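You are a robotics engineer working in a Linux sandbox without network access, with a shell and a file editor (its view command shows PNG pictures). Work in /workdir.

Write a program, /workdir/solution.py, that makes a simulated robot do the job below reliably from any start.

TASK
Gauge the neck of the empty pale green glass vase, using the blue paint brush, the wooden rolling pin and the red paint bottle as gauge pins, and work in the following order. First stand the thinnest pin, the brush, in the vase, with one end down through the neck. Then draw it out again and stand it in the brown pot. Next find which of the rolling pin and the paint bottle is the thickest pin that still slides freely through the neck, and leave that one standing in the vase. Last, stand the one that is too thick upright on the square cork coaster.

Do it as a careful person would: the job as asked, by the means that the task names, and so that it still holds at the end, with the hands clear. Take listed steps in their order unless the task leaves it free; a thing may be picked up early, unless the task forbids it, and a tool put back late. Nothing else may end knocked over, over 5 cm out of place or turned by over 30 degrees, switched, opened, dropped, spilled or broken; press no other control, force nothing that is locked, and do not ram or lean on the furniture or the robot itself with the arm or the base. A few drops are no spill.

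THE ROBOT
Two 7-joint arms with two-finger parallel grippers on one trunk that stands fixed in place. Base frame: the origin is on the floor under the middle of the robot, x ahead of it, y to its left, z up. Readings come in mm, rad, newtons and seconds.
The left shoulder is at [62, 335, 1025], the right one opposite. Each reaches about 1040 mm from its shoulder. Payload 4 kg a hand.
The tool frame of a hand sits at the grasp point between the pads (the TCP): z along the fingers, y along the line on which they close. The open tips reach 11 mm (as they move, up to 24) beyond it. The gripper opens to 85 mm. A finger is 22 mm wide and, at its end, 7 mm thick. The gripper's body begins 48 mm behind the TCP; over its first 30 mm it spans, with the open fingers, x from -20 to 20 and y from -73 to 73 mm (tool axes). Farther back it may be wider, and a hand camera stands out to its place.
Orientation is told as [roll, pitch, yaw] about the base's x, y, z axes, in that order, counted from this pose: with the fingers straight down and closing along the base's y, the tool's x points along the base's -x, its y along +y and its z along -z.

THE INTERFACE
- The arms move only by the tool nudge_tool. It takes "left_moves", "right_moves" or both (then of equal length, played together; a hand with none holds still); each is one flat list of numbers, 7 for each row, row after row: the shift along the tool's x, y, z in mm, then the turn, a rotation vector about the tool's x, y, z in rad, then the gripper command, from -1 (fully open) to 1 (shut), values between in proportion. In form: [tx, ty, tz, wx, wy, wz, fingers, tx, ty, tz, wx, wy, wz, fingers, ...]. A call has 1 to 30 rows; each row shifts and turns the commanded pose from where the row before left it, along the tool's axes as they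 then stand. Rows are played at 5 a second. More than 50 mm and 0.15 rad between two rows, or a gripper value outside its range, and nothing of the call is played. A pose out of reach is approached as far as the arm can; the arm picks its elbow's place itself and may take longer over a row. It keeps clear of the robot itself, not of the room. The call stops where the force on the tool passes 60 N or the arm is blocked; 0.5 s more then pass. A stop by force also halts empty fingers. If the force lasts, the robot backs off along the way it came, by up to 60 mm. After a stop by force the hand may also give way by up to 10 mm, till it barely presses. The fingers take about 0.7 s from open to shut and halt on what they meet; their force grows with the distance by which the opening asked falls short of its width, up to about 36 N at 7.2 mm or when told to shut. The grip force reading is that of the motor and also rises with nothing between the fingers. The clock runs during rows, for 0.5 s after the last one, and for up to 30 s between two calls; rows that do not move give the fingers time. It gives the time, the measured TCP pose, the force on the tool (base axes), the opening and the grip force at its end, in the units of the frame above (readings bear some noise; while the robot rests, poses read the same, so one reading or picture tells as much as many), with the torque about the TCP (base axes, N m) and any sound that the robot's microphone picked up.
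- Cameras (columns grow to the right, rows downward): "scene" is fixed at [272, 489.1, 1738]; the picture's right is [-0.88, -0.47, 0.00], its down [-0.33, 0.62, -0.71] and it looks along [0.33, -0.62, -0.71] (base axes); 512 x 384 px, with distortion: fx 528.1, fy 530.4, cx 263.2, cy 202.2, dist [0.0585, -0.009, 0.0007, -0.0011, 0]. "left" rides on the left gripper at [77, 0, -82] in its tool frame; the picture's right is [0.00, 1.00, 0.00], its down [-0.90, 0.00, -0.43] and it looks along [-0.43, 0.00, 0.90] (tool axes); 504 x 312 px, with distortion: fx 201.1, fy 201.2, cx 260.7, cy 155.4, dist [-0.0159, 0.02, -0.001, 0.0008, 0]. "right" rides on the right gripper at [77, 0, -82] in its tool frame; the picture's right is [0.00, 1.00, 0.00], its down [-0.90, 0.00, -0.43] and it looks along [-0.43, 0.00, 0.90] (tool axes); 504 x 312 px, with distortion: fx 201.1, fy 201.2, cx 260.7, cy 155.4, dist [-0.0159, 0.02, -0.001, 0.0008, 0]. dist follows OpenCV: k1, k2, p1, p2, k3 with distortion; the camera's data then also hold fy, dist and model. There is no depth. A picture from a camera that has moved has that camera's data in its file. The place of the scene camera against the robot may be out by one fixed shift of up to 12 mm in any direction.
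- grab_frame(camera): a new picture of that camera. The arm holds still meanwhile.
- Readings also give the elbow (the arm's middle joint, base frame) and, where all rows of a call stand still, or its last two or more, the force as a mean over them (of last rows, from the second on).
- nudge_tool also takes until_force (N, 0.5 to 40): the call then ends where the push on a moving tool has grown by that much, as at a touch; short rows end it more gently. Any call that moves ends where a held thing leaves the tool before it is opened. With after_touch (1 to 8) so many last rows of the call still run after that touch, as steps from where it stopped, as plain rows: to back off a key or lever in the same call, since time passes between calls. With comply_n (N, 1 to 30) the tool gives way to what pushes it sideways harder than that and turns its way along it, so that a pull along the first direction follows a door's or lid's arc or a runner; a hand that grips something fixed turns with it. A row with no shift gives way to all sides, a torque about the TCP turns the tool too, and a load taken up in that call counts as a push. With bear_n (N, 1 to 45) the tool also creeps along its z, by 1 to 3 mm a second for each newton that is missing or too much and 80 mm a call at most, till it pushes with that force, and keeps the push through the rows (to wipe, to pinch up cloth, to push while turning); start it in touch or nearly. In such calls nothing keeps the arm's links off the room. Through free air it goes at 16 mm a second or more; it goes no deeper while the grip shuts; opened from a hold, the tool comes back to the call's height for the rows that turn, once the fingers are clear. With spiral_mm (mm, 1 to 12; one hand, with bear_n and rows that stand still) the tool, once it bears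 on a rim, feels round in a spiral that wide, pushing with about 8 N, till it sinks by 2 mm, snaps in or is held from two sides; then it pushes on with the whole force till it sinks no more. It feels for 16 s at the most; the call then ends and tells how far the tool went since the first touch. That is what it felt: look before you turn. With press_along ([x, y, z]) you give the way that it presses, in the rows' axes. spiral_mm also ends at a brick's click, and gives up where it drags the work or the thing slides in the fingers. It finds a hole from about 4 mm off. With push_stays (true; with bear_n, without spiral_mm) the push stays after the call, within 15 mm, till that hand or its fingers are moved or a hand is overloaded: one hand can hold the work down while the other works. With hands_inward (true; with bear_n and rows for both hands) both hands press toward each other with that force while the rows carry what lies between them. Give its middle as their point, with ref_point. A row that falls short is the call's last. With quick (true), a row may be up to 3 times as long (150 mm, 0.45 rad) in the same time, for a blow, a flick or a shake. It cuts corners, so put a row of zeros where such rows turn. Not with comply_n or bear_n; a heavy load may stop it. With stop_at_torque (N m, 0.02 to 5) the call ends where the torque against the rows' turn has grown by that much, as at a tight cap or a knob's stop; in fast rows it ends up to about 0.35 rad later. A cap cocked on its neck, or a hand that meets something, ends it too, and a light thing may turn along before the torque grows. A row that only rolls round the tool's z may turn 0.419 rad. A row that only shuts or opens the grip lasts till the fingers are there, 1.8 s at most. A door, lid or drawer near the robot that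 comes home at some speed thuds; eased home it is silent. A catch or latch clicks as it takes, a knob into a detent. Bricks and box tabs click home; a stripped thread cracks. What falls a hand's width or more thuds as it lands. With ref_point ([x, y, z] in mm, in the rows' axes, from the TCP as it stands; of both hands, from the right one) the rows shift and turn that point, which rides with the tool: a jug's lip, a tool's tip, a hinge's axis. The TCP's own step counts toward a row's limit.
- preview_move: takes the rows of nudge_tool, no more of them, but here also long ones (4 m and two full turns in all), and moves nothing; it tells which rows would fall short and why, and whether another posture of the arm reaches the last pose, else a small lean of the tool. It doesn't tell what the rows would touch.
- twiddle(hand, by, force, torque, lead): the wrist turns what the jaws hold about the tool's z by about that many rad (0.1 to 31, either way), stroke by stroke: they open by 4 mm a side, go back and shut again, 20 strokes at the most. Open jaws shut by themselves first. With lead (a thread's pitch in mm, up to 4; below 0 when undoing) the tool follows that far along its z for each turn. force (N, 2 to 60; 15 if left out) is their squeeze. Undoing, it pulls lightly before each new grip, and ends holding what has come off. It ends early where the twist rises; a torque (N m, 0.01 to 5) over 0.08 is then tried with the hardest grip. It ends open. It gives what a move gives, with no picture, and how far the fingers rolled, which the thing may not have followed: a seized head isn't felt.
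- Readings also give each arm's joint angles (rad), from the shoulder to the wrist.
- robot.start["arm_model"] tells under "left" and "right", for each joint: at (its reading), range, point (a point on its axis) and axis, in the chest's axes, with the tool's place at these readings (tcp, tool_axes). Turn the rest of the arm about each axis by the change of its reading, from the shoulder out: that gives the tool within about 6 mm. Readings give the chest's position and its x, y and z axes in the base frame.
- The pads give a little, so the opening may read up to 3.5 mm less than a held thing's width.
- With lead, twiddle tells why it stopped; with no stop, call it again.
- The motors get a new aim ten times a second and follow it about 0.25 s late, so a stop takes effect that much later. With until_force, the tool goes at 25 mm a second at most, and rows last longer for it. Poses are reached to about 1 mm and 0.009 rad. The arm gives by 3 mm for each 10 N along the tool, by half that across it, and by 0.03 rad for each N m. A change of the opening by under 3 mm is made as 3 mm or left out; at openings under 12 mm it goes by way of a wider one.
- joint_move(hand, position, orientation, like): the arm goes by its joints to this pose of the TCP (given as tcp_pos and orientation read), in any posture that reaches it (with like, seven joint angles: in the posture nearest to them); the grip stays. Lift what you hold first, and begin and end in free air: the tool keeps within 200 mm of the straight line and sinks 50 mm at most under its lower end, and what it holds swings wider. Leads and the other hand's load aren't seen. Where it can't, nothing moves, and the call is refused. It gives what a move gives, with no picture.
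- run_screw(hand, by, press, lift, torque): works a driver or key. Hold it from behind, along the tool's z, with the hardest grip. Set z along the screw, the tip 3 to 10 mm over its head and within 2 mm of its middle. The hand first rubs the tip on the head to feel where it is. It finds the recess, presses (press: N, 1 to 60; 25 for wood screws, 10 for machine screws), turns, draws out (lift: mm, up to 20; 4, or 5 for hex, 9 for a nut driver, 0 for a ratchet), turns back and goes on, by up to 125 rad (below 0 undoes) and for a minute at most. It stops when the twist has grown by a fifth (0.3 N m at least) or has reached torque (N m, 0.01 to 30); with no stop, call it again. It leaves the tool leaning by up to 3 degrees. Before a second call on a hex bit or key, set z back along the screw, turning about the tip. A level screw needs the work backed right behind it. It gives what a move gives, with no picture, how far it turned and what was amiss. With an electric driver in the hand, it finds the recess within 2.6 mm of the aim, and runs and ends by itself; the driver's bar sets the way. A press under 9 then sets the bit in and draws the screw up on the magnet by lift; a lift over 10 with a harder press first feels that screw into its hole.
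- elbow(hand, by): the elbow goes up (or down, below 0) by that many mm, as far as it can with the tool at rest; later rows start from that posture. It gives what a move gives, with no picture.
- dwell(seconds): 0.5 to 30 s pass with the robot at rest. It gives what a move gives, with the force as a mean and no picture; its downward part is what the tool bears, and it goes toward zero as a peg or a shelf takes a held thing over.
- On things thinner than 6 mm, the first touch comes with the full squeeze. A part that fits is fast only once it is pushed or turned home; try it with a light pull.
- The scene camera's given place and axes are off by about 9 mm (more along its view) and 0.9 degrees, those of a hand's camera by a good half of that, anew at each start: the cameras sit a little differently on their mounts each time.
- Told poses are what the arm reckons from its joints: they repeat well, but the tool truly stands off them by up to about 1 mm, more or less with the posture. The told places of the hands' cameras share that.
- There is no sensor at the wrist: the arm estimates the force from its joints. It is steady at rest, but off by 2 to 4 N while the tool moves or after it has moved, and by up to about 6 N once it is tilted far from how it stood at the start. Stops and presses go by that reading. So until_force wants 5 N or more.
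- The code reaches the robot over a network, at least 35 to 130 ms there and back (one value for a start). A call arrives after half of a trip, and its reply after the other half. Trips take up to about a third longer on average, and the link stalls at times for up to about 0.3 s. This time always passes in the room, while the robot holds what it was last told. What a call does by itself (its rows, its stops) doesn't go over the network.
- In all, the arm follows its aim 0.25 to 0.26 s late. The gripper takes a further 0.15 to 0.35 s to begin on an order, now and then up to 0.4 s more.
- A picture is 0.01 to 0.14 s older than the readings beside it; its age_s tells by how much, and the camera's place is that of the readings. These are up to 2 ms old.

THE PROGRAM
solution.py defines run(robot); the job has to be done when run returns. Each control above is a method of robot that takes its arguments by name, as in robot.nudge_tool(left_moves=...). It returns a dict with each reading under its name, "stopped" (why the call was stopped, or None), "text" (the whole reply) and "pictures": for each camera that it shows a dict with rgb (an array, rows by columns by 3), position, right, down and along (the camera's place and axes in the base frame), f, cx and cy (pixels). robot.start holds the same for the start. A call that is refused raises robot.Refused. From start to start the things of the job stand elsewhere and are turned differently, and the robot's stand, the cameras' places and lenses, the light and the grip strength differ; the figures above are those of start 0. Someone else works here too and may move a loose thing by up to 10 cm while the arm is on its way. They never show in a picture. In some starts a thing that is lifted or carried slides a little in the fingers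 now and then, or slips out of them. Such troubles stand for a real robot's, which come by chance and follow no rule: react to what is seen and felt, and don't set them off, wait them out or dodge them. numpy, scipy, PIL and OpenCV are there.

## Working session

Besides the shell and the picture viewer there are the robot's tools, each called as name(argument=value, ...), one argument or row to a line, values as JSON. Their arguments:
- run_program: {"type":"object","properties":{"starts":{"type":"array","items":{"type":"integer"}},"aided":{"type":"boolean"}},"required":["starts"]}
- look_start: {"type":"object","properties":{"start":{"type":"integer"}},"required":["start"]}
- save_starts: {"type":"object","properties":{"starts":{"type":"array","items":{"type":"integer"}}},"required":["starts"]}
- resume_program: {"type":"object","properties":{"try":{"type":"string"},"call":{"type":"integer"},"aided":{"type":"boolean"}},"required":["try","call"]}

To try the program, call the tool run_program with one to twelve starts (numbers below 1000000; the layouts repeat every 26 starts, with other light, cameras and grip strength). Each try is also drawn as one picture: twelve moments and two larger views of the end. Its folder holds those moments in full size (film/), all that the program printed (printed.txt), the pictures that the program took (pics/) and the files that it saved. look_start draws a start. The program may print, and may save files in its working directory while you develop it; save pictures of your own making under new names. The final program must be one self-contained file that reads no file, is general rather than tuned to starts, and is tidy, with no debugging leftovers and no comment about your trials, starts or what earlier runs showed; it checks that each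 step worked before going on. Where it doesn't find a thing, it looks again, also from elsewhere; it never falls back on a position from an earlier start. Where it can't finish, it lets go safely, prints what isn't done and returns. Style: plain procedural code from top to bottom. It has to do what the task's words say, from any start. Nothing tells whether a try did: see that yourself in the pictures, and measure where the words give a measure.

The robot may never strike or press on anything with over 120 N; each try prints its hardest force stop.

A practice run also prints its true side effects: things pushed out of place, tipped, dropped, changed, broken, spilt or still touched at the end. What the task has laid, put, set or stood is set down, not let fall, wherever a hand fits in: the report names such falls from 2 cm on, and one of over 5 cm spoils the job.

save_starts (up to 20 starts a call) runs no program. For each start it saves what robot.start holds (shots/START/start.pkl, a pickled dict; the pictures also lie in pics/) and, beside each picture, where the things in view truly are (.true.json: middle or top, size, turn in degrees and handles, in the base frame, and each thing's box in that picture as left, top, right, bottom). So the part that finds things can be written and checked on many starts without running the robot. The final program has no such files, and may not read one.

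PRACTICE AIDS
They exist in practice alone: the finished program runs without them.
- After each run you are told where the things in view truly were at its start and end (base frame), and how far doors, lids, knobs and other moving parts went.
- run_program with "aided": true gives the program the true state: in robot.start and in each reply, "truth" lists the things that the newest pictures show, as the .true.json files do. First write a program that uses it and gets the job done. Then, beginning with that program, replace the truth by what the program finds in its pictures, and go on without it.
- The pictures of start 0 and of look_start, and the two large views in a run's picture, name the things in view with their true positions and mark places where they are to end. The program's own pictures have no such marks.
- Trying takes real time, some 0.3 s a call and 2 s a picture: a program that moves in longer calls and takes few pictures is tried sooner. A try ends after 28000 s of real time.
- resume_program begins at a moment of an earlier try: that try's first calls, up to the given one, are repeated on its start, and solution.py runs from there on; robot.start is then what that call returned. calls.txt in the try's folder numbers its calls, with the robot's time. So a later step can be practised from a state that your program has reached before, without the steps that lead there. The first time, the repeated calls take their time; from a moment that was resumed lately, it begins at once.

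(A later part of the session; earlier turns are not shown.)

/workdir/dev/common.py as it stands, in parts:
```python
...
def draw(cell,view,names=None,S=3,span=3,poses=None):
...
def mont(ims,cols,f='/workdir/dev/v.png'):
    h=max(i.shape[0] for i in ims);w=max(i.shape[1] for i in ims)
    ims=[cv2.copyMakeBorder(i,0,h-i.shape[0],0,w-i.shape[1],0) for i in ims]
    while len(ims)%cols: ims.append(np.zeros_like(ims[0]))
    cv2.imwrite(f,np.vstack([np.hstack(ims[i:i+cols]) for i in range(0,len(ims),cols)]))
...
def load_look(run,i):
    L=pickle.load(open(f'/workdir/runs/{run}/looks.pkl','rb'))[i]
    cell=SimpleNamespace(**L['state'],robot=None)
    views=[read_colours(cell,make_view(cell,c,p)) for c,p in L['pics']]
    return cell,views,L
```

```bash
cd /workdir; cat > dev/t13.py <<'E'
exec(open('/workdir/dev/common.py').read())
run,i=sys.argv[1],int(sys.argv[2])
cell,views,L=load_look(run,i)
cell.things=L['after']
print({k:(v['centre'],v.get('yaw'),v.get('tilt')) for k,v in L['truth'].items()})
mont([draw(cell,v,S=2) for v in views],2)
E
python dev/t13.py 015_start15 4; cp dev/v.png dev/v2.png; python dev/t13.py 015_start17 5; grep -n 'LOOK' runs/015_start17/trace.txt | head -12 | cut -c1-260
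```

```text
{'brush': ([631.0, 3.0, 933.0], 41.0, 30), 'rolling pin': ([655.0, -25.0, 947.0], -134.0, 0), 'bottle': ([891.0, -165.0, 1016.0], 92.0, 0), 'coaster': ([829.0, -12.0, 932.0], 116.0, 0), 'pot': ([511.0, -23.0, 965.0], 159.0, 0), 'vase': ([526.0, 124.0, 998.0], -54.0, 0)}
{'brush': ([737.0, -215.0, 955.0], -44.0, 90), 'rolling pin': ([752.0, -115.0, 946.0], 45.0, 45), 'bottle': ([706.0, -303.0, 1016.0], 168.0, 0), 'coaster': ([777.0, -186.0, 932.0], -144.0, 0), 'pot': ([553.0, -71.0, 965.0], 100.0, 0), 'vase': ([641.0, 180.0, 998.0], 46.0, 0)}
29:LOOK 0 #42 2.4s pot [0,-1,0] s0.97 d0.3 | vas [0,0,0] s0.89 d0.3 | coa [1,-1,0] s1.00 d0.4 | bot [1,-1,0] s0.81 d0.4 t0/0 | rol [2,0,0] s0.82 d0.4 t90/0 | bru [0,-1,1] s0.97 d0.5 t90/0
32:LOOK 1 #45 3.0s pot [0,-1,0] s0.97 d0.3 | vas [0,0,0] s0.89 d0.3 | coa [1,-1,0] s1.00 d0.4 | bot [1,-1,0] s0.81 d0.4 t0/0 | rol [2,0,0] s0.83 d0.4 t90/0 | bru [0,-1,1] s0.97 d0.5 t90/0
45:LOOK 2 #55 2.9s pot [-1,-1,0] s0.78 d0.3 | vas [0,-1,0] s0.93 d0.5 | coa [1,-1,0] s0.98 d0.2 | bot [2,-1,0] s0.84 d0.4 t0/0 | rol [1,0,0] s0.93 d0.5 t90/0 | bru [-1,-2,1] s0.90 d0.4 t90/0
47:LOOK 3 #59 2.2s pot [-1,-1,0] s0.77 d0.3 | vas [0,-1,0] s0.95 d0.4 | coa [1,-2,0] s0.99 d0.2 | bot [2,-1,0] s0.87 d0.4 t0/0 | rol [1,-1,0] s0.89 d0.5 t90/0 | bru [-1,-2,1] s0.87 d0.5 t90/0
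52:LOOK 4 #64 5.4s pot [-1,-1,0] s0.78 d0.3 | vas [0,0,0] s0.94 d0.4 | coa [2,-3,0] s0.95 d0.2 | bot [1,-1,0] s0.83 d0.5 t0/0 | rol [1,-1,0] s0.74 d0.5 t90/0 | bru [-1,-2,1] s0.82 d0.5 t90/0
76:LOOK 5 #82 2.7s pot [-1,-1,0] s0.93 d0.4 | vas [-1,0,0] s0.95 d0.4 | coa [1,-1,0] s0.86 d0.5 | bot [0,-1,0] s0.83 d0.6 t0/0 | rol [0,0,1] s0.76 d0.7 t90/45 | bru [-11,-11,-20] s0.51 d0.7 t90/90
85:LOOK 6 #85 3.0s pot [-1,-1,0] s0.93 d0.4 | vas [-1,0,0] s0.95 d0.4 | coa [1,-1,0] s0.87 d0.5 | bot [0,-1,0] s0.81 d0.6 t0/0 | rol [1,0,1] s0.77 d0.7 t90/45 | bru [-11,-11,-20] s0.52 d0.7 t90/90
94:LOOK 7 #88 2.7s pot [0,-1,0] s0.94 d0.4 | vas [-1,0,0] s0.97 d0.4 | coa [1,-1,0] s0.87 d0.5 | bot [0,-1,0] s0.82 d0.6 t0/0 | rol [1,0,1] s0.76 d0.7 t90/45 | bru [-11,-11,-20] s0.50 d0.7 t90/90
103:LOOK 8 #91 2.7s pot [0,-1,0] s0.94 d0.4 | vas [-1,0,0] s0.96 d0.4 | coa [1,-1,0] s0.87 d0.5 | bot [0,-1,0] s0.82 d0.6 t0/0 | rol [1,0,1] s0.77 d0.7 t90/45 | bru [-11,-11,-20] s0.52 d0.7 t90/90
112:LOOK 9 #94 2.6s pot [0,-1,0] s0.93 d0.4 | vas [-1,0,0] s0.95 d0.4 | coa [1,-1,0] s0.84 d0.5 | bot [0,-1,0] s0.83 d0.6 t0/0 | rol [1,0,1] s0.77 d0.7 t90/45 | bru [-11,-11,-20] s0.53 d0.7 t90/90
121:LOOK 10 #97 2.3s pot [0,-1,0] s0.93 d0.4 | vas [-1,-1,0] s0.93 d0.4 | coa [1,-1,0] s0.87 d0.5 | bot [0,-1,0] s0.83 d0.5 t0/0 | rol [1,0,1] s0.78 d0.7 t90/45 | bru [-11,-11,-20] s0.53 d0.7 t90/90
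130:LOOK 11 #100 3.0s pot [0,-1,0] s0.93 d0.4 | vas [-1,0,0] s0.95 d0.4 | coa [1,-1,0] s0.87 d0.5 | bot [0,-1,0] s0.83 d0.6 t0/0 | rol [1,0,1] s0.77 d0.7 t90/45 | bru [-11,-11,-20] s0.53 d0.7 t90/90
```

View /workdir/dev/v2.png

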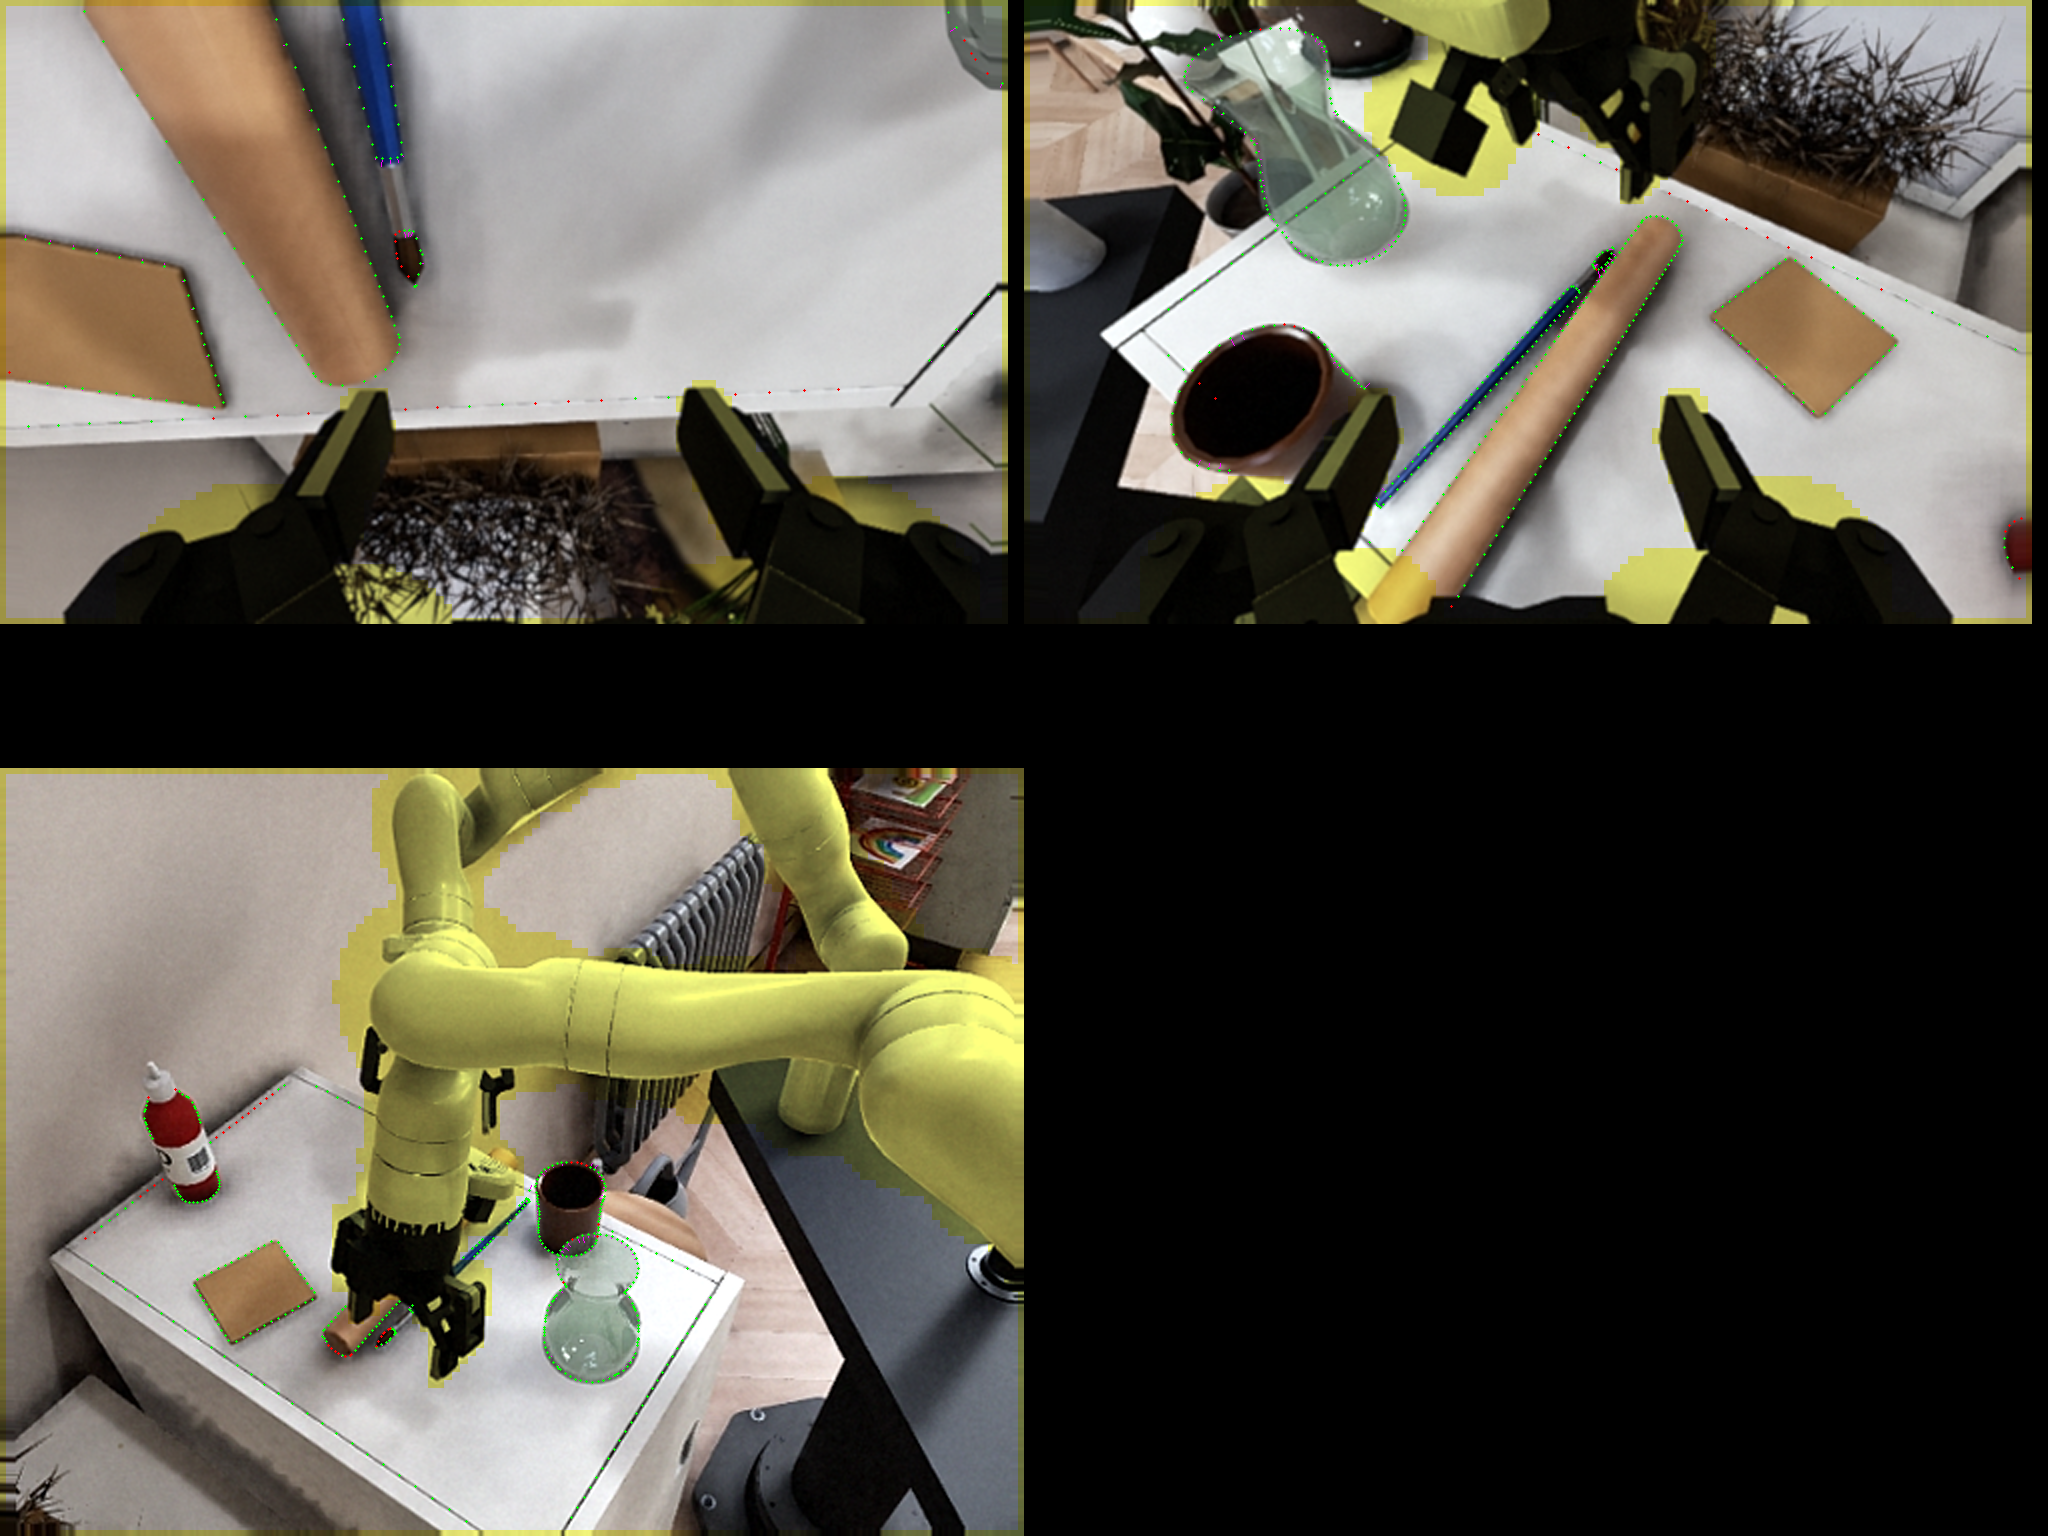

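View /workdir/dev/v.png

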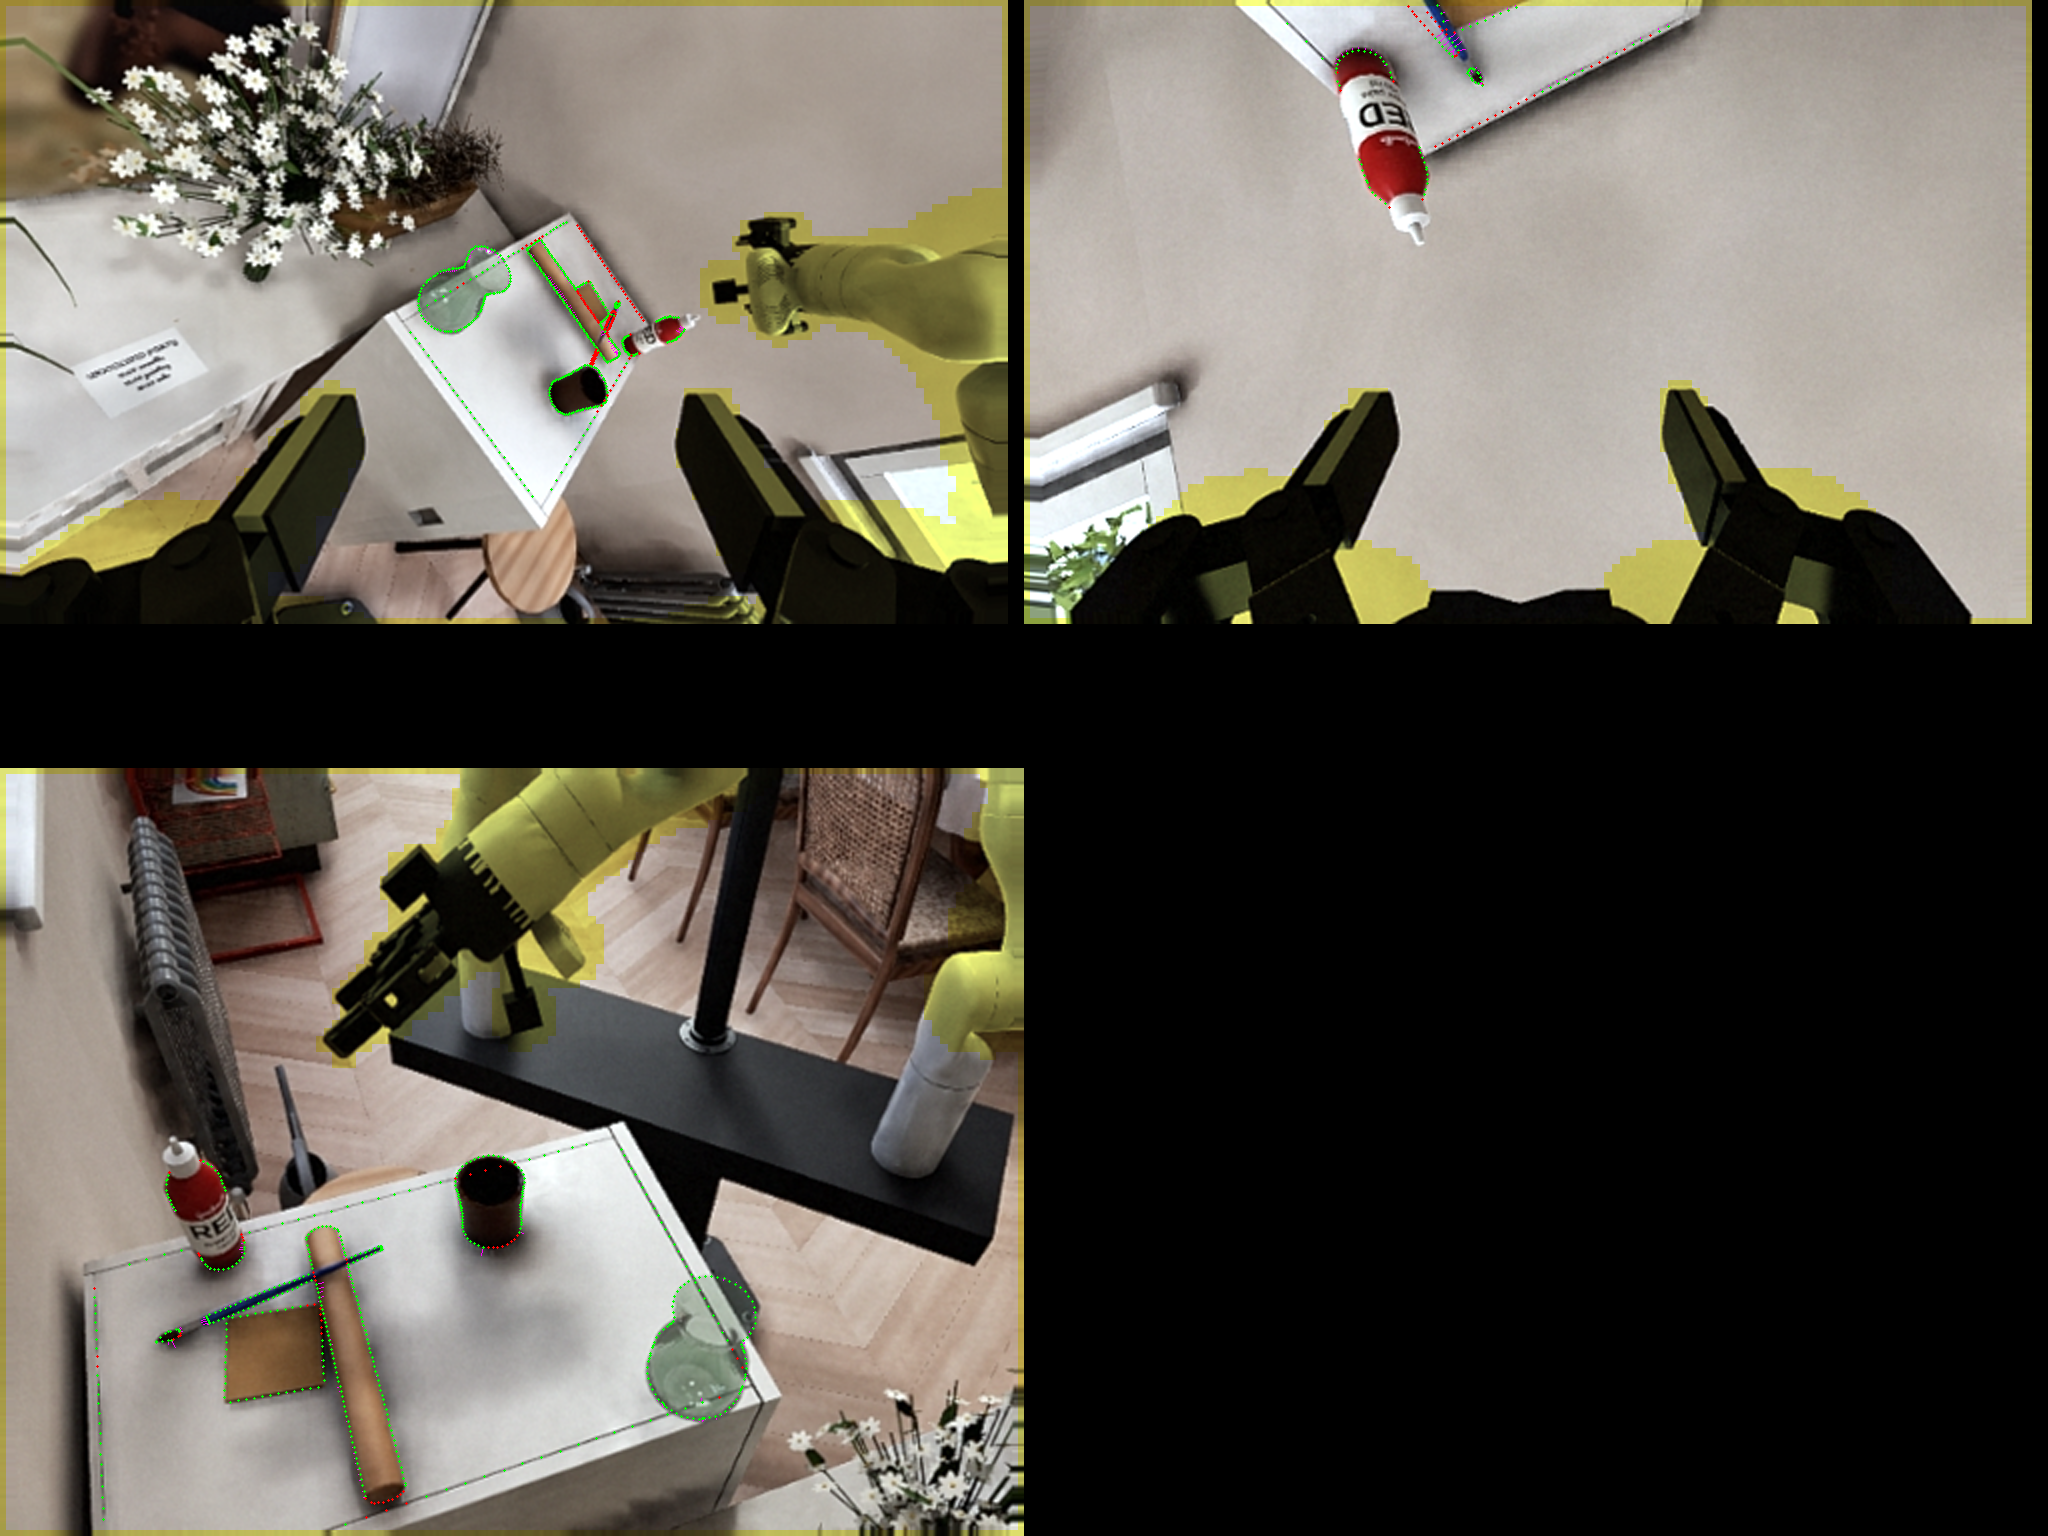

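```bash
cd /workdir; for s in 14 16 19; do echo == $s; grep -A9 -m1 '< feel_down' runs/015_start$s/trace.txt | sed 's/ q .*\] / /' | cut -c1-170; done; sed -n '40,80p' runs/016_start14/printed.txt | cut -c1-100; for s in 7 11 12 13 14 16 18 19 20 21; do echo $s: $(grep Mishap runs/015_start$s/printed.txt | sed 's/Mishap: the //'); done
```

```text
== 14
< feel_down True
LOOK 4 #63 3.6s pot [0,0,0] s1.00 d0.6 | vas [0,-1,0] s0.80 d0.4 | coa [0,0,0] s0.97 d0.4 | bot [0,-1,0] s0.61 d0.4 t0/0 | rol [1,1,0] s0.98 d0.2 t90/0 | bru [1,-1,1] s0.
  #64 t104 nudge r n1 ufNone [ 612.6 -143.   954.2] F [ 2.   2.2 -1.1] w 14.7 0.0 
  #65 t105 nudge r n2 ufNone [ 612.6 -143.   954.2] F [ 2.1  2.4 -0.9] w 14.7 0.7 
  #66 t106 nudge r n4 ufNone [ 612.7 -143.   954.2] F [0.1 1.3 7. ] w 14.7 0.1 
  #67 t112 nudge r n1 ufNone [ 612.2 -143.2  954.1] F [-1.2  1.4  7.5] w 7.7 3.4 
  #68 t113 nudge r n2 ufNone [ 612.2 -143.2  954.1] F [-1.2  1.4  7.5] w 7.7 3.4 
  #69 t116 nudge r n14 uf13.0 [ 613.4 -143.4 1018.7] F [ 2.7  0.6 -1. ] w 7.7 3.6 
!  pick the brush did not come free
!  stand the brush did not come free
== 16
< feel_down True
LOOK 4 #64 3.1s pot [2,-1,-4] s0.77 d0.5 | vas [2,-1,-4] s0.79 d0.3 | coa [1,1,-4] s0.98 d1.0 | bot UNSEEN [1,-1,-4] s0.35 d5.0 t0/0 | rol [3,-2,-4] s0.46 d0.7 t90/0 | br
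  #65 t104 nudge r n1 ufNone [612.5  -9.2 953.9] F [ 0.7  1.6 -0.4] w 14.7 0.0 
  #66 t105 nudge r n2 ufNone [612.5  -9.2 953.9] F [0.8 1.6 0. ] w 14.7 0.9 
  #67 t107 nudge r n4 ufNone [612.5  -9.2 953.8] F [-0.6  0.9  5.5] w 14.7 0.4 
  #68 t112 nudge r n1 ufNone [612.3  -8.5 953.7] F [1.3 1.7 5.8] w 7.5 11.8 
  #69 t113 nudge r n2 ufNone [612.3  -8.5 953.7] F [1.3 1.7 5.8] w 7.5 11.9 
  #70 t117 nudge r n14 uf13.0 [ 612.2   -9.5 1018.4] F [-0.8  1.2 -1.9] w 7.5 11.7 
!  pick the brush did not come free
!  stand the brush did not come free
== 19
< feel_down True
LOOK 4 #63 3.1s pot [1,0,-1] s0.77 d0.5 | vas [0,0,-1] s0.94 d0.5 | coa UNSEEN [0,0,-1] s0.00 d30.0 | bot UNSEEN [0,0,-1] s0.03 d0.8 t0/0 | rol [1,0,-1] s0.74 d0.6 t90/0 
  #64 t104 nudge l n1 ufNone [557.   73.8 954.5] F [-2.8  2.9  5.9] w 15.1 0.4 
  #65 t105 nudge l n2 ufNone [557.   73.8 954.5] F [-2.8  2.8  6.1] w 15.1 0.4 
  #66 t106 nudge l n4 ufNone [557.   73.8 954.5] F [-2.8  2.7  6. ] w 15.1 0.2 
  #67 t112 nudge l n1 ufNone [557.   73.8 954.4] F [-2.1  2.7  6. ] w 7.6 6.5 
  #68 t113 nudge l n2 ufNone [557.   73.8 954.4] F [-2.2  2.7  6. ] w 7.6 6.0 
  #69 t116 nudge l n15 uf13.0 [ 557.7   74.2 1024.9] F [ 0.3 -1.   4.8] w 7.6 6.4 
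> carry ['vase'] # 69
> watch ['right'] # 69
  touch t153.1 z954.5 Fz-2.1 w16.7 f0.1 stopped in row 13 (right hand): the force on the tool change
  bear t154.5 z954.3 Fz5.9 w16.7 f0.0 
  shut8 t157.3 z954.4 Fz5.5 w8.4 f26.7 
  lifted t158.2 z957.3 Fz-1.3 w8.4 f26.6 
e
  touch t167.3 z954.5 Fz0.1 w16.7 f0.0 stopped in row 8 (right hand): the force on the tool changed 
  bear t168.7 z954.3 Fz6.5 w17.2 f0.0 
  rise t169.7 z954.4 Fz3.6 w16.7 f0.1 
  shut t171.0 z954.2 Fz3.7 w8.4 f26.5 
  lifted t172.0 z960.9 Fz-0.5 w8.4 f27.0 
f
  touch t181.4 z954.4 Fz0.5 w16.7 f0.1 stopped in row 11 (right hand): the force on the tool changed
  bear+shut t184.6 z954.3 Fz5.7 w8.4 f26.6 
  lifted t185.6 z959.6 Fz-1.4 w8.4 f26.7 
g
  touch t195.1 z954.3 Fz0.6 w16.7 f0.1 stopped in row 11 (right hand): the force on the tool changed
  bear3 t196.4 z954.2 Fz3.3 w16.7 f0.0 
  shut t197.6 z954.2 Fz3.6 w8.4 f26.8 
  lifted t198.6 z962.9 Fz-0.5 w8.4 f26.5 
h
  touch t208.3 z953.8 Fz-2.3 w27.9 f0.1 stopped in row 16 (right hand): the force on the tool change
  bear t209.7 z953.7 Fz7.2 w28.4 f0.6 
  shut t211.3 z954.6 Fz8.0 w8.4 f26.6 
  lifted t212.2 z956.6 Fz-0.8 w8.4 f27.1 
7: brush did not come free.
11: brush slipped out of the fingers. brush did not come free. bottle slipped out of the fingers. bottle slipped out of the fingers. rolling pin slipped out of the fingers. rolling pin has moved. brush has moved.
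12: brush did not come free. rolling pin slipped out of the fingers. rolling pin slipped out of the fingers.
13: rolling pin has moved. brush did not come free. bottle could not be carried to the coaster as it was held.
14: brush did not come free.
16: brush did not come free. rolling pin has moved.
18: brush did not come free.
19:
20: brush has moved.
21:
```

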